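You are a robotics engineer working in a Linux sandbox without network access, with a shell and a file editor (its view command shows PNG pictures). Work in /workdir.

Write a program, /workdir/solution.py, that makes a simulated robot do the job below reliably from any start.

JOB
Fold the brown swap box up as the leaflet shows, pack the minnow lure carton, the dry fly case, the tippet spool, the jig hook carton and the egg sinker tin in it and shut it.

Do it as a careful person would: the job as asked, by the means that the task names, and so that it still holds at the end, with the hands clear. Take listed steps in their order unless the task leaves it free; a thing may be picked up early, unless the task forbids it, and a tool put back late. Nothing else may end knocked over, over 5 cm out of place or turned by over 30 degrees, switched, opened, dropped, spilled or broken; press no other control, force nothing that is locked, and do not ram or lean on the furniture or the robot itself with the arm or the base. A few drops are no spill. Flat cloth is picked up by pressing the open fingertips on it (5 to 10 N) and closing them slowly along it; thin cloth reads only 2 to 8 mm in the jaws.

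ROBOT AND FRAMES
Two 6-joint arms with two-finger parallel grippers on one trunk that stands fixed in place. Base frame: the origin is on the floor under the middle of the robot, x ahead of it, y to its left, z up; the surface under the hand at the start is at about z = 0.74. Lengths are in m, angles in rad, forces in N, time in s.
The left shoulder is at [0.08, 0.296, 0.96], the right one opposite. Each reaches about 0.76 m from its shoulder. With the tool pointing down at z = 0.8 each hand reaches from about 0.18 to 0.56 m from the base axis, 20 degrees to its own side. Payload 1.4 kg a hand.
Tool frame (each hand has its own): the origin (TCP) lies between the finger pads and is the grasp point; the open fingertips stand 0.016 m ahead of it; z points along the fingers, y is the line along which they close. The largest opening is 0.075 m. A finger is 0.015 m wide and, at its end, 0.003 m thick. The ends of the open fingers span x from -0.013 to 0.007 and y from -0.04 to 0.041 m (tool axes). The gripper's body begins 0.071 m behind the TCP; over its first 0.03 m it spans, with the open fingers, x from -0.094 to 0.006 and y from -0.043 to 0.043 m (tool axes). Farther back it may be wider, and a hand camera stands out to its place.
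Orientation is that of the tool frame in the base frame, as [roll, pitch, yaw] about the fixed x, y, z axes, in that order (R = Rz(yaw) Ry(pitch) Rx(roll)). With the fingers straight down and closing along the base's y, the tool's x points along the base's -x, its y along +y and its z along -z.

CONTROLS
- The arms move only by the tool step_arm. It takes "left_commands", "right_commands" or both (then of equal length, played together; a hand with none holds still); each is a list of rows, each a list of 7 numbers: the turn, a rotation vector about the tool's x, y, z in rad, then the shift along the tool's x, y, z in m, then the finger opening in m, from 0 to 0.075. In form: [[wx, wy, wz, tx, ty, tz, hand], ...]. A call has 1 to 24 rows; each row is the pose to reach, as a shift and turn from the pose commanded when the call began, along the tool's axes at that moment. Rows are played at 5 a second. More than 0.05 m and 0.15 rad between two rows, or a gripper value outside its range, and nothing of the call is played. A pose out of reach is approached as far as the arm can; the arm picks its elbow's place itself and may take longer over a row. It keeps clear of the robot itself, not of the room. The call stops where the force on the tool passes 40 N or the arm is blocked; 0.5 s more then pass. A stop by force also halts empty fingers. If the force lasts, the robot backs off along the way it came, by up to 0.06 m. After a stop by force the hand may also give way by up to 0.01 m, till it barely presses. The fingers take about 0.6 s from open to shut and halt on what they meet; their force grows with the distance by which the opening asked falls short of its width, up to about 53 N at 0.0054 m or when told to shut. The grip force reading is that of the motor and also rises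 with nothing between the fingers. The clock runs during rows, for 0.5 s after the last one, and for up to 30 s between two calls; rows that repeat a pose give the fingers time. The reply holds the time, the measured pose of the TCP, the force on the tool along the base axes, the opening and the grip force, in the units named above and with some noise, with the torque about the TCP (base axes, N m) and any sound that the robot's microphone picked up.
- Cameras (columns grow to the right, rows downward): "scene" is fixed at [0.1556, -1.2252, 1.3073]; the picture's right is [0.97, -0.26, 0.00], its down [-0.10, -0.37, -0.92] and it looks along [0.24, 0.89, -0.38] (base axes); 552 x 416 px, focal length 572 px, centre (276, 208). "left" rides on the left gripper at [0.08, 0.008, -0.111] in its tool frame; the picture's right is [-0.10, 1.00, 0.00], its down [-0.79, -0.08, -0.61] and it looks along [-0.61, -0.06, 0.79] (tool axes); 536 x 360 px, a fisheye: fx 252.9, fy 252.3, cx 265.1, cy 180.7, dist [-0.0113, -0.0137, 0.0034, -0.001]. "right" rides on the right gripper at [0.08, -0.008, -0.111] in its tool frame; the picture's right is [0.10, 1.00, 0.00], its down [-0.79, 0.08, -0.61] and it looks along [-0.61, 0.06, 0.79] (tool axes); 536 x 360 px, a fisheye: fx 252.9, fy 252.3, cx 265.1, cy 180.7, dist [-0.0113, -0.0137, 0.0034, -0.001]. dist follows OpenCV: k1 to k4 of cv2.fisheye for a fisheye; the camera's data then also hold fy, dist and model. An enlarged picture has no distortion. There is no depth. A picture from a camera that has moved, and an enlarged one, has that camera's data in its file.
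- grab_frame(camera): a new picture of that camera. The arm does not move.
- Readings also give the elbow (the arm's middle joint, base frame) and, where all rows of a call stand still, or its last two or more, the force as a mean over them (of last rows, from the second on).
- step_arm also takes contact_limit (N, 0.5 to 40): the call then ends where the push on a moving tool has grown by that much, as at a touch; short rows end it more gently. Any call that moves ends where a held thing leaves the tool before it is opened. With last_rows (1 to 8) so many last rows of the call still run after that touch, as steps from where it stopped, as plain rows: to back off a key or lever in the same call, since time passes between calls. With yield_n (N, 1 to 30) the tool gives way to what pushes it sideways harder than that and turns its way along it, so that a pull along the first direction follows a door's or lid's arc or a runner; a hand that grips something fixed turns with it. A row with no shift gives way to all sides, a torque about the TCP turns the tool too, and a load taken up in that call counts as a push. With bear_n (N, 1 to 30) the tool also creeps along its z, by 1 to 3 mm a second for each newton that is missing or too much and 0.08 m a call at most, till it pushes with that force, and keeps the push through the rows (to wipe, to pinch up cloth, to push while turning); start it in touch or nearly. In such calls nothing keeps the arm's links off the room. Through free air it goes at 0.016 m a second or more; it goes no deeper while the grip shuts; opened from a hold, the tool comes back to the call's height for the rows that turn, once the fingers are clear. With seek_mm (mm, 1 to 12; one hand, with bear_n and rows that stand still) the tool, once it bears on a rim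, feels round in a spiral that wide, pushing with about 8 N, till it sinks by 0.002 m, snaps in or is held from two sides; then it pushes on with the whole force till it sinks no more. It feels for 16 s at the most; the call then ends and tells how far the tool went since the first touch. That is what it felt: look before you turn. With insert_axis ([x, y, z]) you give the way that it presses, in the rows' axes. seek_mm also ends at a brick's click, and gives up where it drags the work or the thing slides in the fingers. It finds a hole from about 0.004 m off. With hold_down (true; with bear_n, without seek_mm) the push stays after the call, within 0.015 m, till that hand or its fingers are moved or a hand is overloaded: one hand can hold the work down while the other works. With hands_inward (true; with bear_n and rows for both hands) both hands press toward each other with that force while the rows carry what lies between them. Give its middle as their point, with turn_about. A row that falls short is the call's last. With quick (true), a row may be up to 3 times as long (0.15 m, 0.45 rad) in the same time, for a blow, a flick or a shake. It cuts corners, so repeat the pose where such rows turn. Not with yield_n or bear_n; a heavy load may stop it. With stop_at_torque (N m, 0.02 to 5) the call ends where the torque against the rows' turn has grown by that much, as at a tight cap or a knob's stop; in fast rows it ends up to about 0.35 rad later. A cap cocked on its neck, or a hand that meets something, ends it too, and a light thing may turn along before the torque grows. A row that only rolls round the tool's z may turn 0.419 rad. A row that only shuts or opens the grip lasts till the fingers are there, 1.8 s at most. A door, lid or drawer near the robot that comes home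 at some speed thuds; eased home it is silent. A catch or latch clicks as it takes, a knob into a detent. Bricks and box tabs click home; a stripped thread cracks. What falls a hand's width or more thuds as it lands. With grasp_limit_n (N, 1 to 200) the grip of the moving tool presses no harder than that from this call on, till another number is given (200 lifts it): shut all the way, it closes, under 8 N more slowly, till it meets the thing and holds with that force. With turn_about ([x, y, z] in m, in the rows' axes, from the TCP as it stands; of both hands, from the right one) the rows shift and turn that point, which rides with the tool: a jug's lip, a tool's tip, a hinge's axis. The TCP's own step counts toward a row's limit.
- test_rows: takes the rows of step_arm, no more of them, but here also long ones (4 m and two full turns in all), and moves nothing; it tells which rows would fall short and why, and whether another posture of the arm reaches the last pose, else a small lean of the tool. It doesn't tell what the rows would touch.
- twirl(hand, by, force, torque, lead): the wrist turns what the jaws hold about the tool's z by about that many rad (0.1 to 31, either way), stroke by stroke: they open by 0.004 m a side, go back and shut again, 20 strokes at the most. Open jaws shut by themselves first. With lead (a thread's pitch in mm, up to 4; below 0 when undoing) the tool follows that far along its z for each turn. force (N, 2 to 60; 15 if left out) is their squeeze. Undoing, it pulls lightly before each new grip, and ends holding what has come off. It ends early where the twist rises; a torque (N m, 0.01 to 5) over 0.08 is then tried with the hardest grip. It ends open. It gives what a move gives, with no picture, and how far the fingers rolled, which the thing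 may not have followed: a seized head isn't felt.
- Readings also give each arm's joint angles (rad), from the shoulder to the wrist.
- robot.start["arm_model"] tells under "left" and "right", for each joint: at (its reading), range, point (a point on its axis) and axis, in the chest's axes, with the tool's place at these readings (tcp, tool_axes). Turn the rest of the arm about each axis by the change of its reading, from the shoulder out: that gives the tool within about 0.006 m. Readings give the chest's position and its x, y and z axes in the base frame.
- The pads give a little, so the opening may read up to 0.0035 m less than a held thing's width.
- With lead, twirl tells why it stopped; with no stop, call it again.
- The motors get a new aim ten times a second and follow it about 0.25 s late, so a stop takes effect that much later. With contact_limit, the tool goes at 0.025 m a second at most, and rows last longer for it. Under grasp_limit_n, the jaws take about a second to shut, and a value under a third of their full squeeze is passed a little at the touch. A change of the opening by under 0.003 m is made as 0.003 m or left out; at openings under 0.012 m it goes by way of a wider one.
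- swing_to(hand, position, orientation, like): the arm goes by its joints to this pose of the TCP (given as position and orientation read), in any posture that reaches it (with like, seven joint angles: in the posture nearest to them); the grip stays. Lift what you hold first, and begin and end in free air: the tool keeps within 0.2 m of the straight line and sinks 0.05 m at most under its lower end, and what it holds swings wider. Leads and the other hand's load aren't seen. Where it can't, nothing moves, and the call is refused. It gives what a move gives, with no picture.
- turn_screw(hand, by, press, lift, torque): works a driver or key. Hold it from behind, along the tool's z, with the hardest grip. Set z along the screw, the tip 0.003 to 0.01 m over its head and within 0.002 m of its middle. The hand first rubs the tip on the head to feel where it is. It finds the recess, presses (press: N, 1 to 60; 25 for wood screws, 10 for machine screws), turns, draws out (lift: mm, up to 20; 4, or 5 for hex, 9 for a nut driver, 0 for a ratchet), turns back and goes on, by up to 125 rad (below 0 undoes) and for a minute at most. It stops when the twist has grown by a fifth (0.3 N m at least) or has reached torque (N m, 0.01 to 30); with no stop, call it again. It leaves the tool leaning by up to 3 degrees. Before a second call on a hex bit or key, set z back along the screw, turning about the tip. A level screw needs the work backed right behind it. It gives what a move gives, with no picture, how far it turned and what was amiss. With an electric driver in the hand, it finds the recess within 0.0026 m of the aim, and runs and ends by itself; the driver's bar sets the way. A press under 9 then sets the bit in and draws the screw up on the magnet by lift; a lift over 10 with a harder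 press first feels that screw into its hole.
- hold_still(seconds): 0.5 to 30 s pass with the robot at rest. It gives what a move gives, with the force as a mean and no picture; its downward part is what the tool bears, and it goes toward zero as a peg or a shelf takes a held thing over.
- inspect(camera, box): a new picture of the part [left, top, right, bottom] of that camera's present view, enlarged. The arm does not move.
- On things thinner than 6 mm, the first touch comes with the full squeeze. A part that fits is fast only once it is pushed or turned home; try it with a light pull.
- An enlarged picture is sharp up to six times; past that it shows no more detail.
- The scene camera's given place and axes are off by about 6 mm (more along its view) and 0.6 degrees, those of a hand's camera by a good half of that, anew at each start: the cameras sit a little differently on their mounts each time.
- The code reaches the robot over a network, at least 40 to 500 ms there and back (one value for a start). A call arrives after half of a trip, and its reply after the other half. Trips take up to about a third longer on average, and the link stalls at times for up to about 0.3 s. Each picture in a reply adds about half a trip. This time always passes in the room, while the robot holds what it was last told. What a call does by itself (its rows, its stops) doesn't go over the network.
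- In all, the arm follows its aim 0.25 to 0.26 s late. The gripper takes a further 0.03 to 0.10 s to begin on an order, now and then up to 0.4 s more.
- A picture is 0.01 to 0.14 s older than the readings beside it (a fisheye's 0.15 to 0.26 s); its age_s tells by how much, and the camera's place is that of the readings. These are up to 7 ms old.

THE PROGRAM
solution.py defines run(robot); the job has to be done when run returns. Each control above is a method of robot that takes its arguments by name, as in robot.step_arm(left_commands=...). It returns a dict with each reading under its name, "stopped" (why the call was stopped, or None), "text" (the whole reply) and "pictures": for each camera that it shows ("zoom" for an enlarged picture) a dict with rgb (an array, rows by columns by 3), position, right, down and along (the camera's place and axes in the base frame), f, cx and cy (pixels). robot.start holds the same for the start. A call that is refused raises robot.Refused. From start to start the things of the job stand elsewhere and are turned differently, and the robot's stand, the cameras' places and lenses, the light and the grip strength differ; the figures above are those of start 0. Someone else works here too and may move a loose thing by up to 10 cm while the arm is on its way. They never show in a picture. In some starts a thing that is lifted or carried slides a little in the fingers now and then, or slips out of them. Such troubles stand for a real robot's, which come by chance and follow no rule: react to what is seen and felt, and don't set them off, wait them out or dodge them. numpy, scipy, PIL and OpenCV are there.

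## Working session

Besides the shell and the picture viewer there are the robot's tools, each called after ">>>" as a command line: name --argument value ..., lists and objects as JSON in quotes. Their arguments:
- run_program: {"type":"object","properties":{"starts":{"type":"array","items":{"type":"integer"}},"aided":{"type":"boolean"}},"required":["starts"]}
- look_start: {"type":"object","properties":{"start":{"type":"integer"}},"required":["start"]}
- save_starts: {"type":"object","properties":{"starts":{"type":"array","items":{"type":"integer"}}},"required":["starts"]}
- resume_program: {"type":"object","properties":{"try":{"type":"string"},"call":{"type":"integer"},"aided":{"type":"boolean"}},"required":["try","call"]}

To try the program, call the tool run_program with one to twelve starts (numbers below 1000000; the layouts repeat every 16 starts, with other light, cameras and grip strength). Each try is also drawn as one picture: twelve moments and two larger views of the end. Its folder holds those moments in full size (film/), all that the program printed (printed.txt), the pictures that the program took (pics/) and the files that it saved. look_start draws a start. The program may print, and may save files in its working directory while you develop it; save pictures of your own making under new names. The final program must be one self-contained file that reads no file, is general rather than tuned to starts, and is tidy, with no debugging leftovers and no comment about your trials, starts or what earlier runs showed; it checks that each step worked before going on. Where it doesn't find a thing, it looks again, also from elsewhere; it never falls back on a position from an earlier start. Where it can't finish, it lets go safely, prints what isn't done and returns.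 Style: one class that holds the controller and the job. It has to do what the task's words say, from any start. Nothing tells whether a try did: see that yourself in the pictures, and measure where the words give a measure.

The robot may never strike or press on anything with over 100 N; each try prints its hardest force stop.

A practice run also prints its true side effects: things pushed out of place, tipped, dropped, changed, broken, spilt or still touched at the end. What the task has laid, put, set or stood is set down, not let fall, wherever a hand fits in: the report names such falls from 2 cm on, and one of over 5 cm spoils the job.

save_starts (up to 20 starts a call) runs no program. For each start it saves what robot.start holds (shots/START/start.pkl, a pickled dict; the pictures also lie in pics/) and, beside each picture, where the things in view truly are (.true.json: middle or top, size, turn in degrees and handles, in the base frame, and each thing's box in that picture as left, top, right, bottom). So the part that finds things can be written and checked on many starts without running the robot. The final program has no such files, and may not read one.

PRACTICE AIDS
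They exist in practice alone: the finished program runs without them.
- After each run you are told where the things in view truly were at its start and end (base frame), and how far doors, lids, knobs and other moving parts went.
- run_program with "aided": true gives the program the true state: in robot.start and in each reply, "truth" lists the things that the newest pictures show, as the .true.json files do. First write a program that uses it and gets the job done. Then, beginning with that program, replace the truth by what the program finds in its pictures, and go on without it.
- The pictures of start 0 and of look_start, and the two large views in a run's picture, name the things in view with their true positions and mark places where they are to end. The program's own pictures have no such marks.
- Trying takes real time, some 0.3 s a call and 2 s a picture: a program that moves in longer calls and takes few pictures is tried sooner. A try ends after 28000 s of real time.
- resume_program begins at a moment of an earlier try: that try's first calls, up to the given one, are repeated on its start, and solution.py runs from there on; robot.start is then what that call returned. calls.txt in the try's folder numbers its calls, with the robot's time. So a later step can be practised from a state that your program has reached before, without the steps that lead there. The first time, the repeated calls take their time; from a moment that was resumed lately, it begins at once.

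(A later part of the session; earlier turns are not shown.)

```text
truly, at the end (base frame, m): brown swap box middle [0.38, -0.199, 0.742], turned 179.0 degrees; minnow lure carton middle [0.566, 0.007, 0.76], turned -100.0 degrees; brown swap box inside top [0.38, -0.2, 0.743], turned 179.0 degrees; dry fly case middle [0.488, 0.06, 0.757], turned -100.0 degrees; tippet spool middle [0.401, -0.023, 0.757], turned 109.0 degrees; jig hook carton middle [0.473, -0.031, 0.757], turned -100.0 degrees; egg sinker tin middle [0.313, 0.052, 0.755], turned 3.0 degrees; brown swap box wall top middle [0.382, -0.12, 0.785], turned to 78.6 degrees (shut 90.0, open 0.0); brown swap box inner wall middle [0.382, -0.124, 0.765], turned to 100.3 degrees (shut 90.0, open 0.0); brown swap box front wall middle [0.382, -0.117, 0.763], turned to 89.4 degrees (shut 90.0, open 0.0); brown swap box left front ear middle [0.457, -0.122, 0.764], turned to 89.5 degrees (shut 90.0, open 0.0); brown swap box right side middle [0.278, -0.196, 0.763], turned to 88.6 degrees (shut 90.0, open 0.0); brown swap box left side middle [0.482, -0.201, 0.763], turned to 88.7 degrees (shut 90.0, open 0.0); swap goods board middle [0.462, 0.024, 0.744], turned -100.0 degrees; brown swap box right back ear middle [0.301, -0.276, 0.763], turned to 86.5 degrees (shut 90.0, open 0.0); brown swap box left back ear middle [0.456, -0.279, 0.763], turned to 89.6 degrees (shut 90.0, open 0.0)
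truly, parts that move: brown swap box right side turns from 90 (shut) to 0 (open) degrees: 0 at the start, 0 to 141.1 on the way, 88.6 at the end; brown swap box right front ear turns from 90 (shut) to 0 (open) degrees: -0 at the start, -14.2 to 157.8 on the way, 89.5 at the end; brown swap box right back ear turns from 90 (shut) to 0 (open) degrees: 0 at the start, -14.1 to 145 on the way, 86.5 at the end; brown swap box front wall turns from 90 (shut) to 0 (open) degrees: -0 at the start, -0.2 to 90.9 on the way, 89.4 at the end; brown swap box wall top turns from 90 (shut) to 0 (open) degrees: -0 at the start, -0 to 94.4 on the way, 78.6 at the end; brown swap box inner wall turns from 90 (shut) to 0 (open) degrees: 0 at the start, 0 to 107 on the way, 100.3 at the end; brown swap box back wall turns from 90 (shut) to 0 (open) degrees: -0 at the start, -0.1 to 1.1 on the way, 0 at the end; brown swap box right lid wing turns from 90 (shut) to 0 (open) degrees: 0 at the start, 0 to 0.7 on the way, 0.7 at the end

start 190: the program ran to its end; ended at 851 s after 477 calls; force stops 0; side effects: none; picture: runs/077_start190/film.png
truly, at the start (base frame, m): brown swap box middle [0.45, -0.29, 0.741], turned -180.0 degrees; minnow lure carton middle [0.566, 0.007, 0.76], turned -100.0 degrees; brown swap box inside top [0.45, -0.292, 0.743], turned -180.0 degrees; dry fly case middle [0.488, 0.06, 0.757], turned -100.0 degrees; tippet spool middle [0.401, -0.023, 0.757], turned 109.0 degrees; jig hook carton middle [0.473, -0.031, 0.757], turned -100.0 degrees; egg sinker tin middle [0.313, 0.052, 0.755], turned 3.0 degrees; brown swap box right front ear middle [0.327, -0.185, 0.741], turned to -0.0 degrees (shut 90.0, open 0.0); brown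 swap box right side middle [0.327, -0.29, 0.741], turned to 0.0 degrees (shut 90.0, open 0.0); brown swap box front wall middle [0.45, -0.187, 0.741], turned to -0.0 degrees (shut 90.0, open 0.0); swap goods board middle [0.462, 0.024, 0.744], turned -100.0 degrees; brown swap box wall top middle [0.45, -0.162, 0.741], turned to -0.0 degrees (shut 90.0, open 0.0); brown swap box inner wall middle [0.45, -0.138, 0.741], turned to 0.0 degrees (shut 90.0, open 0.0); brown swap box right back ear middle [0.327, -0.393, 0.741], turned to 0.0 degrees (shut 90.0, open 0.0); brown swap box back wall middle [0.45, -0.394, 0.741], turned to -0.0 degrees (shut 90.0, open 0.0); brown swap box left front ear middle [0.573, -0.185, 0.741], turned to -0.0 degrees (shut 90.0, open 0.0)
truly, at the end (base frame, m): brown swap box middle [0.378, -0.196, 0.742], turned 179.0 degrees; minnow lure carton middle [0.566, 0.007, 0.76], turned -100.0 degrees; brown swap box inside top [0.378, -0.197, 0.743], turned 179.0 degrees; dry fly case middle [0.488, 0.06, 0.757], turned -100.0 degrees; tippet spool middle [0.401, -0.023, 0.757], turned 109.0 degrees; jig hook carton middle [0.473, -0.031, 0.757], turned -100.0 degrees; egg sinker tin middle [0.313, 0.052, 0.755], turned 3.0 degrees; brown swap box wall top middle [0.38, -0.117, 0.785], turned to 79.0 degrees (shut 90.0, open 0.0); brown swap box inner wall middle [0.38, -0.121, 0.765], turned to 99.8 degrees (shut 90.0, open 0.0); brown swap box front wall middle [0.38, -0.114, 0.763], turned to 89.4 degrees (shut 90.0, open 0.0); brown swap box left front ear middle [0.455, -0.119, 0.764], turned to 89.5 degrees (shut 90.0, open 0.0); brown swap box right side middle [0.277, -0.193, 0.763], turned to 89.3 degrees (shut 90.0, open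 0.0); brown swap box left side middle [0.48, -0.198, 0.763], turned to 88.7 degrees (shut 90.0, open 0.0); swap goods board middle [0.462, 0.024, 0.744], turned -100.0 degrees; brown swap box right back ear middle [0.299, -0.274, 0.763], turned to 84.9 degrees (shut 90.0, open 0.0); brown swap box left back ear middle [0.454, -0.276, 0.763], turned to 88.0 degrees (shut 90.0, open 0.0)
truly, parts that move: brown swap box right front ear turns from 90 (shut) to 0 (open) degrees: -0 at the start, -14.2 to 160.6 on the way, 89.5 at the end; brown swap box right side turns from 90 (shut) to 0 (open) degrees: 0 at the start, 0 to 141.1 on the way, 89.3 at the end; brown swap box front wall turns from 90 (shut) to 0 (open) degrees: -0 at the start, -0.6 to 90.9 on the way, 89.4 at the end; brown swap box wall top turns from 90 (shut) to 0 (open) degrees: -0 at the start, -0 to 96.2 on the way, 79 at the end; brown swap box inner wall turns from 90 (shut) to 0 (open) degrees: 0 at the start, 0 to 106.5 on the way, 99.8 at the end; brown swap box right back ear turns from 90 (shut) to 0 (open) degrees: 0 at the start, -14.2 to 144.4 on the way, 84.9 at the end; brown swap box back wall turns from 90 (shut) to 0 (open) degrees: -0 at the start, -0.6 to 1.2 on the way, -0 at the end; brown swap box left front ear turns from 90 (shut) to 0 (open) degrees: -0 at the start, -27.9 to 154.2 on the way, 89.5 at the end

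start 160004: the program ran to its end; ended at 740 s after 403 calls; force stops 1, the hardest at 170 N; side effects: none; picture: runs/077_start160004/film.png
truly, at the start (base frame, m): brown swap box middle [0.4, -0.14, 0.741], turned -180.0 degrees; minnow lure carton middle [0.5, 0.17, 0.76], turned -94.0 degrees; brown swap box inside top [0.4, -0.142, 0.743], turned -180.0 degrees; dry fly case middle [0.418, 0.216, 0.757], turned -94.0 degrees; tippet spool middle [0.35, 0.228, 0.757], turned -174.0 degrees; jig hook carton middle [0.411, 0.124, 0.757], turned -94.0 degrees; egg sinker tin middle [0.244, 0.084, 0.755], turned -80.0 degrees; brown swap box right front ear middle [0.277, -0.035, 0.741], turned to -0.0 degrees (shut 90.0, open 0.0); brown swap box right side middle [0.277, -0.14, 0.741], turned to 0.0 degrees (shut 90.0, open 0.0); swap goods board middle [0.395, 0.177, 0.744], turned -94.0 degrees; brown swap box front wall middle [0.4, -0.037, 0.741], turned to -0.0 degrees (shut 90.0, open 0.0); brown swap box wall top middle [0.4, -0.012, 0.741], turned to -0.0 degrees (shut 90.0, open 0.0); brown swap box inner wall middle [0.4, 0.012, 0.741], turned to 0.0 degrees (shut 90.0, open 0.0); brown swap box right back ear middle [0.277, -0.243, 0.741], turned to 0.0 degrees (shut 90.0, open 0.0); brown swap box back wall middle [0.4, -0.244, 0.741], turned to -0.0 degrees (shut 90.0, open 0.0); brown swap box left front ear middle [0.523, -0.035, 0.741], turned to -0.0 degrees (shut 90.0, open 0.0)
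truly, at the end (base frame, m): brown swap box middle [0.409, -0.143, 0.742], turned 178.0 degrees; minnow lure carton middle [0.5, 0.17, 0.76], turned -94.0 degrees; brown swap box inside top [0.409, -0.145, 0.743], turned 178.0 degrees; dry fly case middle [0.418, 0.216, 0.757], turned -94.0 degrees; tippet spool middle [0.35, 0.228, 0.757], turned -174.0 degrees; jig hook carton middle [0.411, 0.124, 0.757], turned -94.0 degrees; egg sinker tin middle [0.244, 0.084, 0.755], turned -80.0 degrees; brown swap box wall top middle [0.411, -0.065, 0.785], turned to 82.5 degrees (shut 90.0, open 0.0); brown swap box inner wall middle [0.411, -0.069, 0.764], turned to 96.5 degrees (shut 90.0, open 0.0); brown swap box front wall middle [0.412, -0.062, 0.763], turned to 89.4 degrees (shut 90.0, open 0.0); brown swap box left front ear middle [0.486, -0.067, 0.764], turned to 89.5 degrees (shut 90.0, open 0.0); brown swap box right side middle [0.308, -0.14, 0.763], turned to 90.0 degrees (shut 90.0, open 0.0); brown swap box left side middle [0.511, -0.147, 0.763], turned to 88.7 degrees (shut 90.0, open 0.0); brown swap box right back ear middle [0.33, -0.219, 0.763], turned to 90.4 degrees (shut 90.0, open 0.0); brown swap box left back ear middle [0.484, -0.225, 0.763], turned to 87.8 degrees (shut 90.0, open 0.0); brown swap box back wall middle [0.406, -0.247, 0.742], turned to -0.0 degrees (shut 90.0, open 0.0)
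truly, parts that move: brown swap box right front ear turns from 90 (shut) to 0 (open) degrees: -0 at the start, -12.1 to 154.7 on the way, 89.6 at the end; brown swap box right side turns from 90 (shut) to 0 (open) degrees: 0 at the start, 0 to 140.1 on the way, 90 at the end; brown swap box front wall turns from 90 (shut) to 0 (open) degrees: -0 at the start, -0.8 to 91.3 on the way, 89.4 at the end; brown swap box wall top turns from 90 (shut) to 0 (open) degrees: -0 at the start, -1.6 to 97.2 on the way, 82.5 at the end; brown swap box inner wall turns from 90 (shut) to 0 (open) degrees: 0 at the start, -1.5 to 106.9 on the way, 96.5 at the end; brown swap box right back ear turns from 90 (shut) to 0 (open) degrees: 0 at the start, -12.1 to 151.5 on the way, 90.4 at the end; brown swap box back wall turns from 90 (shut) to 0 (open) degrees: -0 at the start, -0 to 1.6 on the way, -0 at the end; brown swap box left front ear turns from 90 (shut) to 0 (open) degrees: -0 at the start, -20.9 to 155.7 on the way, 89.5 at the end

start 160030: the program ran to its end; ended at 944 s after 488 calls; force stops 0; side effects: none; picture: runs/077_start160030/film.png
truly, at the start (base frame, m): brown swap box middle [0.45, -0.29, 0.741], turned -180.0 degrees; minnow lure carton middle [0.566, 0.007, 0.76], turned -100.0 degrees; brown swap box inside top [0.45, -0.292, 0.743], turned -180.0 degrees; dry fly case middle [0.488, 0.06, 0.757], turned -100.0 degrees; tippet spool middle [0.401, -0.023, 0.757], turned 109.0 degrees; jig hook carton middle [0.473, -0.031, 0.757], turned -100.0 degrees; egg sinker tin middle [0.313, 0.052, 0.755], turned 3.0 degrees; brown swap box right side middle [0.327, -0.29, 0.741], turned to 0.0 degrees (shut 90.0, open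 0.0); brown swap box right front ear middle [0.327, -0.185, 0.741], turned to -0.0 degrees (shut 90.0, open 0.0); brown swap box right back ear middle [0.327, -0.393, 0.741], turned to 0.0 degrees (shut 90.0, open 0.0); brown swap box front wall middle [0.45, -0.187, 0.741], turned to -0.0 degrees (shut 90.0, open 0.0); brown swap box wall top middle [0.45, -0.162, 0.741], turned to -0.0 degrees (shut 90.0, open 0.0); brown swap box inner wall middle [0.45, -0.138, 0.741], turned to 0.0 degrees (shut 90.0, open 0.0); brown swap box back wall middle [0.45, -0.394, 0.741], turned to -0.0 degrees (shut 90.0, open 0.0); swap goods board middle [0.462, 0.024, 0.744], turned -100.0 degrees; brown swap box right lid wing middle [0.337, -0.494, 0.741], turned to 0.0 degrees (shut 90.0, open 0.0)
truly, at the end (base frame, m): brown swap box middle [0.378, -0.2, 0.742], turned 178.0 degrees; minnow lure carton middle [0.566, 0.007, 0.76], turned -100.0 degrees; brown swap box inside top [0.378, -0.201, 0.743], turned 178.0 degrees; dry fly case middle [0.488, 0.06, 0.757], turned -100.0 degrees; tippet spool middle [0.372, 0.035, 0.757], turned 107.0 degrees; jig hook carton middle [0.473, -0.031, 0.757], turned -100.0 degrees; egg sinker tin middle [0.313, 0.052, 0.755], turned 3.0 degrees; brown swap box wall top middle [0.38, -0.121, 0.785], turned to 78.4 degrees (shut 90.0, open 0.0); brown swap box inner wall middle [0.38, -0.125, 0.765], turned to 100.5 degrees (shut 90.0, open 0.0); brown swap box front wall middle [0.381, -0.118, 0.763], turned to 89.5 degrees (shut 90.0, open 0.0); brown swap box right front ear middle [0.306, -0.119, 0.763], turned to 89.6 degrees (shut 90.0, open 0.0); brown swap box left front ear middle [0.455, -0.123, 0.764], turned to 89.5 degrees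 (shut 90.0, open 0.0); brown swap box right side middle [0.276, -0.197, 0.763], turned to 89.4 degrees (shut 90.0, open 0.0); brown swap box left side middle [0.48, -0.203, 0.763], turned to 88.7 degrees (shut 90.0, open 0.0); swap goods board middle [0.462, 0.024, 0.744], turned -100.0 degrees; brown swap box right back ear middle [0.298, -0.277, 0.763], turned to 85.7 degrees (shut 90.0, open 0.0)
truly, parts that move: brown swap box right side turns from 90 (shut) to 0 (open) degrees: 0 at the start, 0 to 142.6 on the way, 89.4 at the end; brown swap box right front ear turns from 90 (shut) to 0 (open) degrees: -0 at the start, -18.9 to 159.5 on the way, 89.6 at the end; brown swap box right back ear turns from 90 (shut) to 0 (open) degrees: 0 at the start, -18.8 to 144 on the way, 85.7 at the end; brown swap box front wall turns from 90 (shut) to 0 (open) degrees: -0 at the start, -0.9 to 91 on the way, 89.5 at the end; brown swap box wall top turns from 90 (shut) to 0 (open) degrees: -0 at the start, -0 to 96.8 on the way, 78.4 at the end; brown swap box inner wall turns from 90 (shut) to 0 (open) degrees: 0 at the start, 0 to 106.8 on the way, 100.5 at the end; brown swap box back wall turns from 90 (shut) to 0 (open) degrees: -0 at the start, -0.1 to 1.3 on the way, -0 at the end; brown swap box right lid wing turns from 90 (shut) to 0 (open) degrees: 0 at the start, 0 to 0.5 on the way, 0.5 at the end
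```

```bash
cd /workdir && for s in 320005 145 160027 160014 160002 147 153 94 190 160004 160030; do echo "$s forced=$(grep -c 'forced high' runs/077_start$s/log.txt) squeezes=$(grep -c ' squeeze ' runs/077_start$s/log.txt) other=$(grep 'TROUBLE' runs/077_start$s/log.txt | grep -vc forced) rolls=$(sed -n '/===== fold_front/,$p' runs/077_start$s/log.txt | grep -c '^  > ')"; done; sed -n '/===== fold_front/,$p' runs/077_start160004/log.txt | cut -c1-190
```

```text
320005 forced=1 squeezes=3 other=0 rolls=30
145 forced=1 squeezes=2 other=0 rolls=30
160027 forced=0 squeezes=3 other=0 rolls=15
160014 forced=0 squeezes=2 other=0 rolls=15
160002 forced=1 squeezes=3 other=0 rolls=30
147 forced=1 squeezes=5 other=0 rolls=60
153 forced=1 squeezes=2 other=0 rolls=30
94 forced=0 squeezes=3 other=0 rolls=15
190 forced=0 squeezes=2 other=0 rolls=15
160004 forced=1 squeezes=4 other=0 rolls=30
160030 forced=0 squeezes=2 other=0 rolls=15
===== fold_front
  look 0296 0.88 339/381 237/276  d 6 2 0 at 410 -144 -0 
  look 0309 0.91 256/272 269/303  d 2 -0 -1 at 412 -144 -1 
# 312 under left t 587.0 tip [ -0.2 155.9  19.3] miss [-0.   7.3 -2. ] [1.2 0.6 0.7] F [-3.6  3.9  1.8] gap 0.0 grip 37.2
# 314 upright left t 594.0 tip [-0.4 81.  52.1] miss [-0.3  1.9  0.5] [ 0.2 -0.1  0.1] F [-3.8  5.2  1.1] gap 0.0 grip 37.1
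  look 0318 0.93 lead 9  d -3 1 -0 at 409 -144 -1 front 43/?
TROUBLE forced high roll
  look 0322 0.93 282/298 264/289  d 3 -0 -0 at 412 -144 -2 
  > 325 [-2. 83. 81.] miss [-2.  1. -5.] ff [-0.1 -2.   0. ] gap 0.0 37.4
  > 326 [ 0. 71. 91.] miss [ 0. -5.  6.] ff [-0.2 -2.9  0.2] gap 0.0 37.0
  > 327 [ 1. 64. 93.] miss [ 1. -5.  8.] ff [-0.1 -3.5 -1.2] gap 0.0034 0.2
  > 328 [-3. 61. 85.] miss [-3. -3.  3.] ff [ 0.  -4.1 -3.5] gap 0.013 1.8
  > 329 [-1. 64. 66.] miss [ -0.   7. -12.] ff [ 0.4 -3.4 -4.8] gap 0.0262 0.4
  > 330 [-1. 52. 75.] miss [-1.  0.  2.] ff [ 0.  -2.7 -4. ] gap 0.0409 0.0
  > 331 [-1. 46. 75.] miss [-1.  0.  7.] ff [ 0.3 -2.2 -5.1] gap 0.0588 0.0
  > 332 [-1. 50. 70.] miss [-1.  7.  9.] ff [-0.1 -2.  -6. ] gap 0.0556 0.1
  > 333 [-1. 47. 63.] miss [-1. -1. 10.] ff [ 0.3 -4.  -7.3] gap 0.0403 0.0
  > 334 [-1. 45. 62.] miss [-1. -2. 15.] ff [ 0.8 -4.  -8.6] gap 0.0403 0.0
  > 335 [-1. 46. 59.] miss [-1. -1. 18.] ff [  1.5  -4.  -10.7] gap 0.0401 0.0
# 336 STOP stopped in row 1 (left hand): the force on the tool passed its limit at 170 N (the reading
  remark sync left True
  remark sync right True
  > 339 [-4. 65. 18.] miss [0. 0. 0.] ff [  2.1  -3.9 -13.3] gap 0.0405 0.1
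  > 340 [-5. 71. 10.] miss [ -5.  24. -19.] ff [  2.1  -3.9 -13.3] gap 0.0378 0.1
  > 341 [-4. 75. 10.] miss [ -4.  23. -15.] ff [ 1.7 -3.1 -8.8] gap 0.0321 1.0
  > 342 [-3. 63. 17.] miss [-3.  9. -5.] ff [ 1.5 -2.  -5. ] gap 0.0292 0.5
# 343 down left t 630.7 tip [-7.9 92.   5.9] miss [-7.2 23.7  1.8] [4.3 2.6 0.3] F [-0.4  6.1 15.4] gap 0.0296 grip 2.5
# 344 squeeze left t 632.9 tip [-5.5 79.1 13.5] miss [-5.4  1.2  9.4] [-0.7  1.8  0.1] F [-4.2  7.  11.9] gap 0.0021 grip 53.7
  look 0351 0.86 lead 2  d 1 -4 -1 at 413 -147 -2 front 59/? inner 129/?
  look 0355 0.84 lead 1  d -3 2 0 at 410 -145 -2 front 48/? inner -48/?
  look 0359 0.70 318/365 207/385  d 1 1 -0 at 411 -144 -2 
  > 362 [-1. 82. 74.] miss [-1. -1. -3.] ff [-0.1 -2.   0. ] gap 0.0 40.4
  > 363 [ 1. 75. 79.] miss [ 1. -3.  2.] ff [-0.2 -2.7  0.1] gap 0.0 40.6
  > 364 [ 0. 70. 79.] miss [ 0. -3.  3.] ff [-0.3 -3.4 -0.9] gap 0.004 0.1
  > 365 [-2. 67. 74.] miss [-1. -1.  0.] ff [-0.3 -3.9 -2.5] gap 0.0107 0.1
  > 366 [-1. 64. 74.] miss [-1.  1.  3.] ff [-0.1 -3.3 -3.4] gap 0.0214 0.2
  > 367 [-1. 55. 68.] miss [-1. -3.  1.] ff [ 0.2 -3.2 -4.9] gap 0.0342 0.6
  > 368 [-0. 52. 65.] miss [ 0. -2.  2.] ff [ 0.3 -1.7 -5.3] gap 0.0493 1.1
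  > 369 [-0. 49. 58.] miss [-0. -2. -0.] ff [-0.1 -2.  -6. ] gap 0.0466 1.1
  > 370 [-1. 46. 50.] miss [-1. -2. -3.] ff [-0.1 -4.  -6. ] gap 0.0407 0.2
  > 371 [-1. 44. 49.] miss [-1. -3.  2.] ff [-0.1 -4.  -5.6] gap 0.0407 0.1
  > 372 [-1. 44. 47.] miss [-1. -3.  6.] ff [ 0. -4. -6.] gap 0.0407 0.1
  > 373 [-1. 43. 43.] miss [-1. -3.  7.] ff [ 0.3 -4.  -7.4] gap 0.0407 0.2
  > 374 [-0. 47. 37.] miss [-0. -3.  7.] ff [ 0.7 -4.  -9. ] gap 0.0351 10.1
  > 375 [-1. 49. 35.] miss [-1. -2.  8.] ff [ 1.  -3.  -8.6] gap 0.0334 7.1
# 376 STOP stopped in row 2 (left hand): the held thing left the tool; the commanded pose is now the 
  remark sync left True
  remark sync right True
  > 379 [ 2. 53. 29.] miss [0. 0. 0.] ff [ 1.4 -2.  -8.6] gap 0.0281 4.3
# 380 down left t 702.5 tip [-0.3 66.5  3.1] miss [-0.3 -2.  -1. ] [-1.   1.1  0.3] F [-3.5  5.3 11.9] gap 0.0277 grip 2.2
# 381 squeeze left t 704.7 tip [-0.1 76.   3.4] miss [-0.2 -2.  -0.7] [-1.1  1.   0.3] F [-5.   6.6  9.6] gap 0.0086 grip 46.0
# 382 down left t 706.9 tip [-0.6 79.3  3.8] miss [-0.3  5.3 -0.3] [ 0.5  0.4 -0.1] F [ 6.4 -5.4 11.4] gap 0.0185 grip 0.0
# 383 squeeze left t 709.3 tip [-0.6 76.5  3.3] miss [-0.6 -1.5 -0.8] [-1.9  1.6  0.8] F [-4.5  7.7  9.5] gap 0.009 grip 54.1
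# 384 TEXT ['heard: click, click']
# 384 down left t 711.5 tip [-0.9 79.9  3.3] miss [-0.7  5.9 -0.8] [ 0.6  0.4 -0.1] F [ 2.9 -2.8 12.6] gap 0.0189 grip 0.1
# 385 squeeze left t 713.8 tip [ 0.1 75.7  4.5] miss [ 0.  -2.3  0.4] [-2.1  1.4  0.7] F [-1.1  5.1  9.5] gap 0.009 grip 54.0
  look 0397 0.88 403/445 371/434  d 0 -2 -1 at 411 -146 -2 
MARK fold_front 403 739.6 real 1097 cpu 52
```

```bash
cd /workdir && grep -v "^  > \|sync" runs/077_start149/log.txt | cut -c1-170 | head -150
```

```text
===== find
  fit 0 right [190. 190.]
  fit 0 scene [277. 277.]
MARK find 1 0.9 real 1 cpu 1
===== fold_sides
  fit 5 right [136. 136.]
  fit 8 right [124. 124.]
  fit 11 right [98. 98.]
  fit 15 right [147. 148.]
  fit 18 right [185. 186.]
  fit 21 right [100. 100.]
  fit 24 right [103. 103.]
  look 0028 1.00 185/185 99/99  d -0 -1 -0 at 475 -143 0 
# 38 pinch right t 54.6 tip [-103.4  -58.1    2.7] miss [ 5.2 -2.8 -6.8] [-0.8 -0.9  0.3] F [-4.6  1.  23. ] gap 0.0428 grip 0.0
  look 0044 1.00 lead inf  d -1 2 0 at 474 -141 1 sideN 1/?
  look 0048 1.00 185/185 99/99  d 1 0 -0 at 475 -141 0 
# 54 pinch right t 73.3 tip [-104.6  -58.4    2.6] miss [ 4.2 -3.1 -6.5] [-1.2 -0.5  0.1] F [-2.6  0.3 23.7] gap 0.0459 grip 0.0
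  look 0060 1.00 lead 85  d -1 1 0 at 474 -141 1 sideN 5/?
  look 0064 1.00 185/185 96/96  d 1 -0 -0 at 475 -141 0 
# 70 pinch right t 93.2 tip [-105.6  -58.6    8.1] miss [-0.7 -3.5 -4.9] [-1.1  0.9  0.5] F [-7.5  1.5 23.5] gap 0.0578 grip 9.7
  look 0076 1.00 lead 84  d 1 1 0 at 476 -140 1 sideN 16/?
  look 0080 1.00 203/203 130/130  d 6 -1 -0 at 483 -141 1 
  look 0095 1.00 192/193 125/125  d 10 1 2 at 402 -143 2 
  fit 99 left [186. 186.]
  fit 103 left [118. 118.]
  fit 106 left [200. 202.]
  fit 109 left [174. 176.]
  fit 112 left [157. 157.]
  fit 115 left [129. 130.]
  fit 118 left [96. 96.]
  spot 120 l minnow 0.10  [ 51. 308.]
  spot 120 l dry fl 0.10  [ 51. 308.]
  spot 120 l tippet 0.10  [ 51. 308.]
  spot 120 l jig ho 0.10  [ 51. 308.]
  spot 120 l egg si 0.10  [ 51. 308.]
  spot 123 l minnow 0.72  [205. 305.]
  spot 123 l dry fl 0.92  [119. 346.]
  spot 123 l tippet 0.91  [-12. 390.]
  spot 123 l jig ho 0.80  [118. 251.]
  spot 123 l egg si -0.60  [ 15. 231.]
  spot 126 l egg si 1.09  [ 16. 235.]
  look 0131 1.00 198/198 101/101  d 6 -2 -0 at 415 -153 0 
# 138 pinch right t 197.4 tip [101.3 -56.4   1.9] miss [-6.3 -1.3 -7.4] [-0.4  0.9  0.6] F [ 9.  -0.3 20.7] gap 0.0661 grip 14.7
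  look 0144 1.00 lead 75  d 0 0 0 at 416 -153 0 sideF 12/?
  look 0148 1.00 202/202 99/99  d -0 -1 -0 at 416 -154 0 
# 158 pinch right t 227.8 tip [ 95.5 -55.5   1.9] miss [-9.6 -0.4 -8.6] [-0.1  1.5  0.8] F [ 7.2  0.6 19.2] gap 0.0624 grip 9.1
  look 0164 1.00 lead inf  d -1 -0 -0 at 415 -154 0 sideF 21/?
  look 0169 0.99 228/228 175/178  d -6 2 -0 at 409 -152 0 
  look 0176 0.71 173/173 22/106  d 1 -1 0 at 411 -153 0 
# 200 overfold right t 305.4 tip [  7.8 -67.3   4.7] miss [-67.1 -12.5 -20.9] [-2.5 14.5 -1.9] F [-1.6 -0.5  1.6] gap 0.0 grip 36.8
  look 0204 0.85 lead 48  d 5 1 -1 at 416 -152 -0 sideF 84/?
  look 0211 0.92 260/277 159/179  d -5 -0 1 at 410 -152 0 
  look 0222 0.89 245/255 129/164  d 5 -3 0 at 402 -145 0 
  look 0226 0.87 242/260 114/149  d 0 1 0 at 402 -144 0 
# 236 pinch right t 356.0 tip [-104.2  -57.3    6.6] miss [ 1.7 -2.1 -2.9] [-0.7 -0.   0.2] F [-3.7 -0.9 21.2] gap 0.0571 grip 8.9
  look 0242 0.82 lead 68  d -1 -0 -0 at 401 -144 0 sideN 22/?
  look 0248 0.80 277/310 181/268  d 1 -0 0 at 402 -145 0 
  look 0256 0.84 219/248 145/184  d -0 0 0 at 402 -145 0 
# 278 overfold right t 435.0 tip [-80.3 -57.6  20.5] miss [-4.6 -2.6 -5.1] [-0.6  0.7  0.2] F [-11.3   1.2   9.4] gap 0.0 grip 38.5
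  look 0282 0.79 lead 46  d 2 -1 -0 at 404 -145 0 sideN 81/?
MARK fold_sides 283 442.5 real 544 cpu 16
===== fold_ears
  look 0287 0.77 226/249 131/214  d -0 -1 0 at 403 -146 1 
# 291 ear right t 474.4 tip [-92.9 -56.4  20.6] miss [-5.9  0.  -0.9] [-0.1  1.6  0.1] F [-1.1 -0.8  1.7] gap 0.0 grip 39.0
  look 0295 0.80 lead 31  d 1 0 0 at 404 -146 1 bearN 95/?
  look 0299 0.84 281/323 191/237  d 10 -2 -0 at 414 -147 0 
# 303 ear right t 514.1 tip [ 97.7 -54.7  27.3] miss [12.3  3.9  6.3] [ 0.6 -2.6  0.4] F [-2.5 -0.3  1.3] gap 0.0 grip 38.1
  look 0307 0.81 lead 4  d -11 0 0 at 404 -147 0 bearF -6/?
  look 0311 0.79 lead 2  d 5 -1 -0 at 408 -148 0 bearF 76/?
  look 0315 0.80 273/329 184/245  d 1 0 0 at 409 -148 0 
# 319 ear right t 559.5 tip [ 94.3 -53.3  23.8] miss [8.  3.4 2.9] [ 0.4 -1.8  0.4] F [ 4.  -0.2 -0.8] gap 0.0 grip 35.1
  look 0323 0.77 lead 6  d -5 0 -0 at 404 -147 0 bearF -6/?
  look 0327 0.85 285/325 193/238  d 10 -0 -0 at 414 -148 0 
# 331 ear right t 600.0 tip [ 99.  -53.9  25.2] miss [11.9  3.2  4.4] [ 0.7 -2.5  0.4] F [-3.3 -0.8  0.8] gap 0.0 grip 35.0
  look 0335 0.81 lead 12  d -10 0 0 at 404 -147 0 bearF -6/?
  look 0339 0.84 284/325 189/237  d 9 0 -0 at 414 -147 0 
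# 343 ear right t 638.3 tip [ 97.7 -52.2  23.4] miss [9.7 4.1 2.7] [ 0.4 -2.2  0.6] F [-3.7 -2.   1.4] gap 0.0 grip 35.3
  look 0347 0.81 lead 10  d -9 -0 0 at 405 -148 0 bearF -6/?
  look 0351 0.86 281/325 187/219  d 10 -0 -0 at 415 -148 0 
# 355 ear right t 676.8 tip [ 98.8 -53.4  23.5] miss [10.   2.1  2.9] [ 0.5 -2.2  0.7] F [-3.3 -0.6  0.9] gap 0.0 grip 35.1
  look 0359 0.84 lead 16  d -10 -0 0 at 405 -148 0 bearF -6/?
  remark TROUBLE RuntimeError('an ear does not stay in')
  look 0367 0.83 lead 0  d -2 1 0 at 403 -147 1 bearF -17/?
  look 0371 0.83 lead inf  d 5 -2 -0 at 408 -148 0 bearF -11/?
  look 0376 0.79 328/384 261/359  d -3 1 -0 at 405 -147 0 
  look 0383 0.86 278/326 188/218  d 10 -1 0 at 415 -149 0 
# 387 ear right t 753.8 tip [ 95.6 -54.8  25.3] miss [10.3  4.   4.3] [ 0.8 -2.2  0.7] F [-4.  -0.2  1.3] gap 0.0 grip 39.0
  look 0391 0.81 lead 8  d -10 -0 -0 at 405 -149 0 bearF -6/?
  look 0395 0.84 280/325 191/238  d 10 -0 -0 at 415 -149 0 
# 399 ear right t 791.7 tip [ 99.1 -53.5  25. ] miss [12.8  4.3  4. ] [ 0.7 -2.7  0.4] F [-1.3 -0.5  1.8] gap 0.0 grip 38.3
  look 0403 0.81 lead 4  d -10 -0 0 at 405 -149 0 bearF -6/?
  look 0407 0.81 lead 0  d 4 -0 0 at 410 -149 0 bearF 78/?
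  look 0411 0.81 275/329 186/240  d 1 0 -0 at 411 -149 0 
# 415 ear right t 836.4 tip [ 95.3 -50.6  24.8] miss [8.1 5.1 4. ] [ 0.4 -2.2  0.7] F [ 4.8 -0.7 -1.8] gap 0.0 grip 34.0
  look 0419 0.78 lead 4  d -5 0 0 at 406 -149 0 bearF -8/?
  look 0423 0.78 lead 2  d 4 -0 0 at 410 -149 0 bearF 76/?
  look 0430 0.88 302/344 204/231  d -4 2 0 at 406 -148 0 
  look 0441 0.82 278/337 184/227  d 4 -2 -0 at 393 -145 -0 
  look 0446 0.75 311/384 240/356  d 0 -1 -0 at 394 -145 -0 
  look 0453 0.79 270/329 176/234  d 2 -1 0 at 396 -146 -0 
# 457 ear right t 921.4 tip [ 95.4 -49.5  24.1] miss [7.4 5.1 3.2] [ 0.4 -2.   0.5] F [ 0.  -1.7  1.6] gap 0.0 grip 34.9
  look 0461 0.77 lead 5  d -2 -1 -0 at 393 -147 -0 bearF -6/?
  look 0465 0.89 278/319 170/186  d 13 -1 -0 at 406 -148 -0 
  look 0469 0.85 276/323 185/222  d -3 1 0 at 403 -147 -0 
# 473 ear right t 963.9 tip [100.1 -52.   25. ] miss [10.8  3.   4. ] [ 0.3 -2.2  0.5] F [-3.8 -0.3  1. ] gap 0.0 grip 34.8
  look 0477 0.79 lead 3  d -9 1 0 at 394 -146 -0 bearF -2/?
  look 0481 0.78 lead 4  d 4 -1 -0 at 398 -147 -0 bearF 78/?
  remark TROUBLE RuntimeError('an ear does not stay in')
  look 0489 0.82 lead 1  d -7 -1 -0 at 392 -148 -0 bearF -13/?
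  look 0493 0.80 lead 3  d 7 0 0 at 399 -148 -0 bearF 78/?
  look 0498 0.77 323/387 252/359  d -2 2 -0 at 397 -146 -0 
  look 0505 0.79 268/328 178/239  d 1 -2 -0 at 398 -148 -0 
# 508 ear right t 1046.6 tip [ 93.5 -52.8  24.7] miss [7.4 4.4 3.3] [ 0.5 -1.8  0.5] F [ 3.6 -1.3 -1.6] gap 0.0 grip 33.8
  look 0512 0.76 lead 0  d -3 -1 -0 at 395 -149 -0 bearF -17/?
  look 0516 0.78 lead 3  d 4 -1 -0 at 399 -149 -0 bearF 78/?
  look 0520 0.80 273/329 185/240  d -1 1 0 at 399 -148 -0 
# 523 ear right t 1092.7 tip [ 94.5 -52.9  24.8] miss [7.6 3.3 3.4] [ 0.3 -2.1  0.6] F [ 4.3 -0.4 -1.3] gap 0.0 grip 38.9
  look 0527 0.76 lead 7  d -4 0 -0 at 395 -148 -0 bearF -6/?
  look 0531 0.87 268/317 169/186  d 13 -1 -0 at 408 -149 -0 
  look 0535 0.84 271/320 184/223  d -3 0 0 at 405 -149 -0 
# 539 ear right t 1135.5 tip [ 97.4 -53.5  25.1] miss [9.8 3.1 3.8] [ 0.4 -2.2  0.6] F [-3.6 -1.5  0.2] gap 0.0 grip 39.0
  look 0543 0.80 lead 4  d -9 0 0 at 396 -148 -0 bearF -6/?
  look 0547 0.78 lead 6  d 4 -1 -0 at 400 -149 -0 bearF -2/?
  look 0551 0.89 283/324 189/204  d 4 0 0 at 404 -149 -0 
# 555 ear right t 1184.7 tip [ 98.  -50.8  24.1] miss [9.5 5.  2.9] [ 0.5 -2.1  0.6] F [-2.2 -1.   1.1] gap 0.0 grip 33.8
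  look 0559 0.80 lead 14  d -8 1 0 at 396 -148 -0 bearF -15/?
  look 0563 0.81 275/322 158/212  d 11 1 -0 at 407 -148 -0 
  look 0567 0.81 276/325 179/239  d -1 -2 -0 at 407 -149 -1 
# 571 ear right t 1226.7 tip [ 99.9 -51.5  25.5] miss [10.7  3.5  4.5] [ 0.3 -2.5  0.3] F [-3.4 -0.8  0.8] gap 0.0 grip 33.7
  look 0575 0.82 lead 1  d -11 1 0 at 396 -148 -0 bearF -6/?
  look 0579 0.81 lead 1  d 4 -1 0 at 400 -149 -0 bearF -10/?
  remark TROUBLE RuntimeError('an ear does not stay in')
GAVE UP
```

```bash
cd /workdir && cp bak/solution_074.py solution.py; sed -n '/look 0169/,/look 0211/p' runs/077_start149/log.txt | cut -c1-150; ls runs/077_start149 | head -40 | tr '\n' ' '; ls runs/077_start149/pics | grep png | sed -n 30,70p | tr '\n' ' '; sed -n 150,352p src/c_fold.py
```

```text
  look 0169 0.99 228/228 175/178  d -6 2 -0 at 409 -152 0 
  look 0176 0.71 173/173 22/106  d 1 -1 0 at 411 -153 0 
  > 183 [134. -55.   9.] miss [-10.   0.   3.] ff [-2.9 -0.   1.3] gap 0.0 36.9
  > 184 [118. -56.   8.] miss [-24.  -1.  -3.] ff [-3.6  0.1  0.9] gap 0.0 36.7
  > 185 [118. -55.  13.] miss [-21.  -0.  -2.] ff [-3.3  0.3  1.2] gap 0.0 37.1
  > 186 [121. -55.  18.] miss [-14.   0.  -1.] ff [-1.9  0.4  0.9] gap 0.0 37.0
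  > 187 [128. -54.  21.] miss [-4.  1. -1.] ff [-0.6  0.4  0.5] gap 0.0 36.7
  > 188 [126. -52.  25.] miss [-2.  3. -0.] ff [-0.2  0.3  0.3] gap 0.0 36.5
  > 189 [122. -53.  28.] miss [-1.  2. -0.] ff [ 0.  -0.1  0.1] gap 0.0 36.9
  > 190 [118. -56.  29.] miss [-0. -1. -1.] ff [ 0.1 -0.3 -0. ] gap 0.0 36.8
  > 191 [112. -56.  30.] miss [-1. -1. -2.] ff [ 0.1 -0.2 -0.1] gap 0.0 37.0
  > 192 [107. -57.  32.] miss [ 1. -2. -1.] ff [ 0.  -0.2 -0.1] gap 0.0 36.9
  > 193 [100. -56.  29.] miss [-3. -1. -5.] ff [ 0.  -0.  -0.8] gap 0.0 37.1
  > 194 [ 99. -57.  32.] miss [-0. -2. -2.] ff [ 0.2 -0.  -0.7] gap 0.0 36.8
  > 195 [ 95. -56.  31.] miss [ 0. -1. -4.] ff [ 0.3  0.1 -0.9] gap 0.0 37.1
  > 196 [ 93. -55.  32.] miss [ 2. -0. -2.] ff [ 0.4  0.  -0.8] gap 0.0 37.0
  > 197 [ 89. -57.  30.] miss [ 2. -1. -4.] ff [ 0.6 -0.1 -1. ] gap 0.0 36.6
  > 198 [ 87. -57.  30.] miss [ 5. -2. -1.] ff [ 0.7 -0.  -0.7] gap 0.0 36.4
# 200 overfold right t 305.4 tip [  7.8 -67.3   4.7] miss [-67.1 -12.5 -20.9] [-2.5 14.5 -1.9] F [-1.6 -0.5  1.6] gap 0.0 grip 36.8
  look 0204 0.85 lead 48  d 5 1 -1 at 416 -152 -0 sideF 84/?
  look 0211 0.92 260/277 159/179  d -5 -0 1 at 410 -152 0 
calls.txt ck_find.pkl ck_fold_sides.pkl film film.png g_0120.pkl g_0123.pkl g_0126.pkl log.txt m_0028_16.pkl m_0044_16.pkl m_0048_16.pkl m_0060_16.pkl m_0064_16.pkl m_0076_16.pkl m_0080_16.pkl m_0095_16.pkl m_0131_16.pkl m_0144_16.pkl m_0148_16.pkl m_0164_16.pkl m_0169_16.pkl m_0176_16.pkl m_0204_16.pkl m_0211_16.pkl m_0222_16.pkl m_0226_16.pkl m_0242_16.pkl m_0248_16.pkl m_0256_16.pkl m_0282_16.pkl m_0287_16.pkl m_0295_16.pkl m_0299_16.pkl m_0307_16.pkl m_0311_16.pkl m_0315_16.pkl m_0323_16.pkl m_0327_16.pkl m_0335_16.pkl 131_left.png 134_left.png 138_left.png 141_left.png 144_left.png 147_left.png 151_left.png 155_zoom.png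 157_right.png 170_zoom.png 172_right.png 174_zoom.png 176_right.png 192_zoom.png 194_right.png 198_zoom.png 200_left.png 205_zoom.png 207_right.png 236_zoom.png 238_right.png 244_zoom.png 246_right.png 255_zoom.png 257_right.png 259_zoom.png 261_right.png 277_zoom.png 279_right.png 283_zoom.png 285_left.png 292_zoom.png 294_right.png 320_zoom.png 322_right.png 325_zoom.png 327_right.png 334_zoom.png 336_right.png 338_zoom.png 340_right.png     def pinch(self, name, harder):
        """Raise a side a stage farther off the table: one finger stands on the base, the other grips the side's edge
        against it, and the hand rolls about the first."""
        inset, length, start = 0.026, 0.043, max(0.0, self.angle(name))
        dip, end, rest, squeeze = (-3.5, 26, 10, 17) if start < 4 else (-3, 44, 22, 14)

        def path(outer, along, weight, slant):
            def straddle(span, roll, force, gap=None, rise=0.0):
                R = axes(-crease.onward(roll), outer * crease.radial(roll))
                anchor = crease.point - inset * crease.out + rise * UP
                push = -force * (UP + max(slant, 0.006 * roll) * crease.out)
                return pose(anchor, R, gap or span, push, at=(0, -outer * span / 2, 0))

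            crease, span, bite = self.crease(name, along), inset + length * cos(start), length * sin(start)
            wide = min(OPEN, span + 0.008)
            poses = [straddle(wide, 0, 0, rise=0.045), straddle(wide, 0, 0, rise=0.012 + bite),
                     straddle(wide, dip, 0, rise=0.008), straddle(wide, dip, 1), straddle(wide, dip, weight),
                     straddle(span, dip, weight, span - 0.025)]
            for angle in np.linspace(start, end, 9)[1:]:
                x, z = inset + length * cos(angle), length * sin(angle) - CARD
                span = math.sqrt(x * x + z * z - bite * bite)
                roll = math.degrees(math.atan2(z, x) - math.atan2(bite, span))
                poses.append(straddle(span, roll, weight, span - 0.025))
            return [*poses, straddle(wide, 0.3 * roll, weight / 2),
                    straddle(wide, 0, 0, rise=0.002), straddle(wide, 0, 0, rise=0.055)]

        first, raised = 1 if name == "sideF" else -1, False
        poses = self.approach("right", lambda: (path(outer, along, *load) for load in ((27, 0), (24, 0.12), (21, 0.21))
                                                for along in (-0.055, -0.03) for outer in (first, -first)))
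        self.reach("right", *poses[1:3], step=0.01)
        self.move("right", poses[3], poses[3], step=0.003)
        anchored = self.move("right", poses[4], step=0.003)
        if anchored and self.move("right", *[poses[5]] * 6, step=0.003, grasp_limit_n=squeeze + harder):
            self.move("right", *poses[6:-3], step=0.003)
            self.probe("right", "pinch")
            raised = self.arms["right"].gap > poses[-4].gap + 0.012
            self.dwell(8 if raised else 0.5)
            self.move("right", *poses[-3:-1], step=0.004)
        self.move("right", poses[-1], grasp_limit_n=200)
        self.look("right", **{name: (0, rest if raised else start + 2, 34)})
        return raised

    def lift_side(self, name):
        """Pinch a side up till a finger gets under it: harder where its edge slips, softer where the blank does."""
        harder = 0
        for attempt in range(8):
            if self.angle(name) > 15.6 - 0.3 * attempt:
                return
            self.withdraw("left")
            place = self.x[0]
            raised = self.pinch(name, harder)
            harder = -2 if abs(self.x[0] - place) > 0.006 else 0 if raised else min(harder + 2.5, 5)
        raise RuntimeError("a side does not come off the table")

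    def touch(self, crease, R, angle, force=0.0, bite=0.011):
        """The pose in which the shut fingers bear on a side's outer face at an angle, pushing it on."""
        radial, onward = crease.radial(angle), crease.onward(angle)
        finger = R[:, 2] - crease.axis * (R[:, 2] @ crease.axis)
        share, finger = np.linalg.norm(finger), unit(finger)
        face, shape = np.cross(crease.axis, -finger), fingertip(bite) @ R.T
        if finger @ onward > 0:
            tip = crease.point + (0.043 - bite) * radial - (CARD / 2 + (shape[:4] @ onward).max()) * onward
            return pose(tip, R, 0, force * onward)
        edge = crease.point + 0.043 * radial - CARD / 2 * onward
        tip = edge + bite * share * finger - (shape[4:] @ face).max() * face
        tip[2] = max(tip[2], self.x[2] + 0.004)
        push = unit(onward + 2 * face)
        return pose(tip, R, 0, force * push / max(0.45, push @ onward))

    def side_turns(self, hand, crease):
        """Tool axes that lay the back of a finger against a side, leaning away from the other hand, best first."""
        way = -1 if hand == "left" else 1
        for heading, tilt, roll, sway in (
                (90, 30, 90, 15), (90, 30, 90, 5), (75, 30, 75, 5), (75, 30, 75, -5), (75, 42, 75, 0),
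                (60, 30, 60, -5), (72, 45, 0, 0), (64, 52, 0, 0), (55, 52, 0, 0)):
            yield rot(crease.axis * -math.radians(sway)) @ self.facing(lean(way * heading, tilt, way * roll))

    def overfold(self, name):
        """Push a side that stands off the table far past square, and keep it there till the crease has set."""
        def paths():
            crease, start = self.crease(name, -0.055), self.angle(name)
            for R in self.side_turns("right", crease):
                outside, done = self.touch(crease, R, start).p + 0.008 * crease.out, self.touch(crease, R, 70)
                sweep = [self.touch(crease, R, angle, np.interp(angle - start, (0, 20), (1.5, 6)),
                                    np.interp(angle, (70, 130), (0.014, 0.008)))
                         for angle in np.arange(start + 4, 136, 7)]
                yield [*[pose(outside + rise * UP, R, 0) for rise in (0.05, 0.01, 0)],
                       self.touch(crease, R, start, 1), *sweep, self.touch(crease, R, 146, 14, 0.008),
                       self.touch(crease, R, 130, 2, 0.008), self.touch(crease, R, 100), done, pose(done.p + 0.05 * UP)]

        poses = self.approach("right", paths)
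        self.move("right", *poses[:2])
        self.reach("right", poses[2], step=0.005, within=0.002)
        self.move("right", poses[3], step=0.003)
        if self.follow("right", poses[4:-5], 13, lost=0.025):
            self.move("right", poses[-5], step=0.003)
            self.dwell(20)
            self.probe("right", "overfold")
            self.move("right", *poses[-4:], step=0.008)
            for ear in ("fear", "bear"):
                self.expect(ear + name[-1], -6, 3)
            self.look("right", **{name: (15, 85, 92)})
        else:
            self.probe("right", "half")
            self.move("right", pose(self.tool("right")[0]), step=0.005)
            self.lift_off("right")
            self.look("right", **{name: (0, self.angle(name), 90)})

    def squaring_paths(self):
        """Ways for the left hand to push the far side a little past upright, clear of a raised front wall."""
        crease = self.crease("sideF", 0.05 if self.angle("front") < 30 else 0.02)
        start = min(self.angle("sideF"), 85) - 15
        for R in self.side_turns("left", crease):
            poses = [self.touch(crease, R, *stage) for stage in ((start, 0), (85, 1), (96, 2), (start, 0))]
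            above = pose(poses[0].p + 0.05 * UP, R, 0)
            yield [above, *poses, above]

    def square_side(self):
        """Nudge the far side, which sags outward as its ears are folded, upright again."""
        self.move("left", *self.approach("left", self.squaring_paths), step=0.007)
        self.nudged = True
        self.expect("sideF", 86, 3)
        self.look("left")

    def stand_blank(self, side):
        """Slide the blank to where the hands have room at its far side, clear of the leaflet, or at its near side."""
        x0, y0, _ = self.home
        far = max(x0 - 0.09, min(0.41 + 0.25 * min(0, y0 + 0.19), x0 + 0.025))
        self.drag(*((max(far - 0.03, x0 - 0.11), far) if side == "F" else (0.388, min(0.415, x0 + 0.055))))

    def fold_sides(self):
        """Learn the arms' errors on the flat blank, see where the goods are, and stand both sides up."""
        self.calibrate("right")
        if np.linalg.norm(self.x[:3] - self.home) < 0.03 and "left" not in self.calibrated:
            self.home = self.x[:3].copy()
        if self.home[0] > 0.43 and self.angle("sideN") < 15:
            self.drag(self.home[0] - 0.025, self.home[0] + 0.015)
            self.lift_side("sideN")
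        self.stand_blank("F")
        self.calibrate("left")
        self.locate(*GOODS)
        for k in "FN":
            for attempt in range(5):
                if self.angle("side" + k) > (78 if attempt else 70):
                    break
                self.stand_blank(k)
                self.lift_side("side" + k)
                self.hold("left")
                self.overfold("side" + k)
            else:
                raise RuntimeError("a side does not stay up")

    def fold_ear(self, hand, name):
        """Swing an ear in with the shut fingers, and past square so that it stays."""
        def path(heading, tilt, roll, sway):
            crease = self.crease(name, -0.005 * np.sign(PANELS[name].pivot[0]))
            inward, start = unit(crease.up * (1, 1, 0)), min(self.angle(name), 60) - 18

            def against(angle, force=0.0, off=0.0, rise=0.0):
                radial, onward = crease.radial(angle), crease.onward(angle)
                R = rot(np.cross(inward, UP) * math.radians(sway) * cos(angle)) @ self.facing(lean(heading, tilt, roll))
                shape = fingertip(0.023 / -R[2, 2]) @ R.T
                weights = np.exp((shape @ onward - (shape @ onward).max()) / 0.003)
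                radius = np.interp(angle, (50, 115), (0.044, 0.031)) - weights @ shape @ radial / weights.sum()
                tip = crease.point + radius * radial + rise * UP - (CARD / 2 + off + (shape @ onward).max()) * onward
                return pose(tip, R, 0, force * onward)

            return [*[against(start, 0, 0.008, rise) for rise in (0.06, 0.02, 0)],
                    *[against(angle, 1.2) for angle in np.linspace(start, 152 + 2 * attempt, 13)],
                    *[against(angle) for angle in (118, 94, 70)], against(70, rise=0.07)]

        way, side = -1 if hand == "left" else 1, "side" + name[-1]
        turns = [(85, 30, 85, 12), (80, 30, 80, 6), (75, 35, 75, 0), (65, 35, 65, 0)]
        if side == "sideN":
            turns += [(55, 30, 55, 0)]
        else:
            turns += [(75, 35, 0, 0), (72, 45, 0, 0), (66, 52, 0, 0), (55, 52, 0, 0)]
        for attempt in range(5):
            if self.angle(name) > (88 if name.startswith("bear") else 81) - 2 * attempt:
                return
            self.stand_blank(name[-1])
            self.hold(OTHER[hand])
            poses = self.approach(hand, lambda: (path(way * heading, tilt, way * roll, sway)
                                                 for heading, tilt, roll, sway in turns))
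            self.move(hand, *poses[:2])
            self.move(hand, *poses[2:-4], step=0.006)
            self.dwell(20)
            self.probe(hand, "ear")
            self.move(hand, *poses[-4:], step=0.01)
            self.expect(side, self.angle(side) - 3, 4)
            self.look(hand, **{name: (-20, 89, 100)})
        raise RuntimeError("an ear does not stay in")

    def fold_ears(self):
        """Swing the four ears in, each hand those at its own end."""
        for hand, name in (("right", "bearN"), ("right", "bearF"), ("left", "fearF")):
            self.fold_ear(hand, name)
        self.hold("right")
        if not self.nudged and self.best_fit("left", self.squaring_paths())[0] > 0:
            self.square_side()
        self.fold_ear("left", "fearN")

    # ------------------------------------------------------------------ the front wall
```

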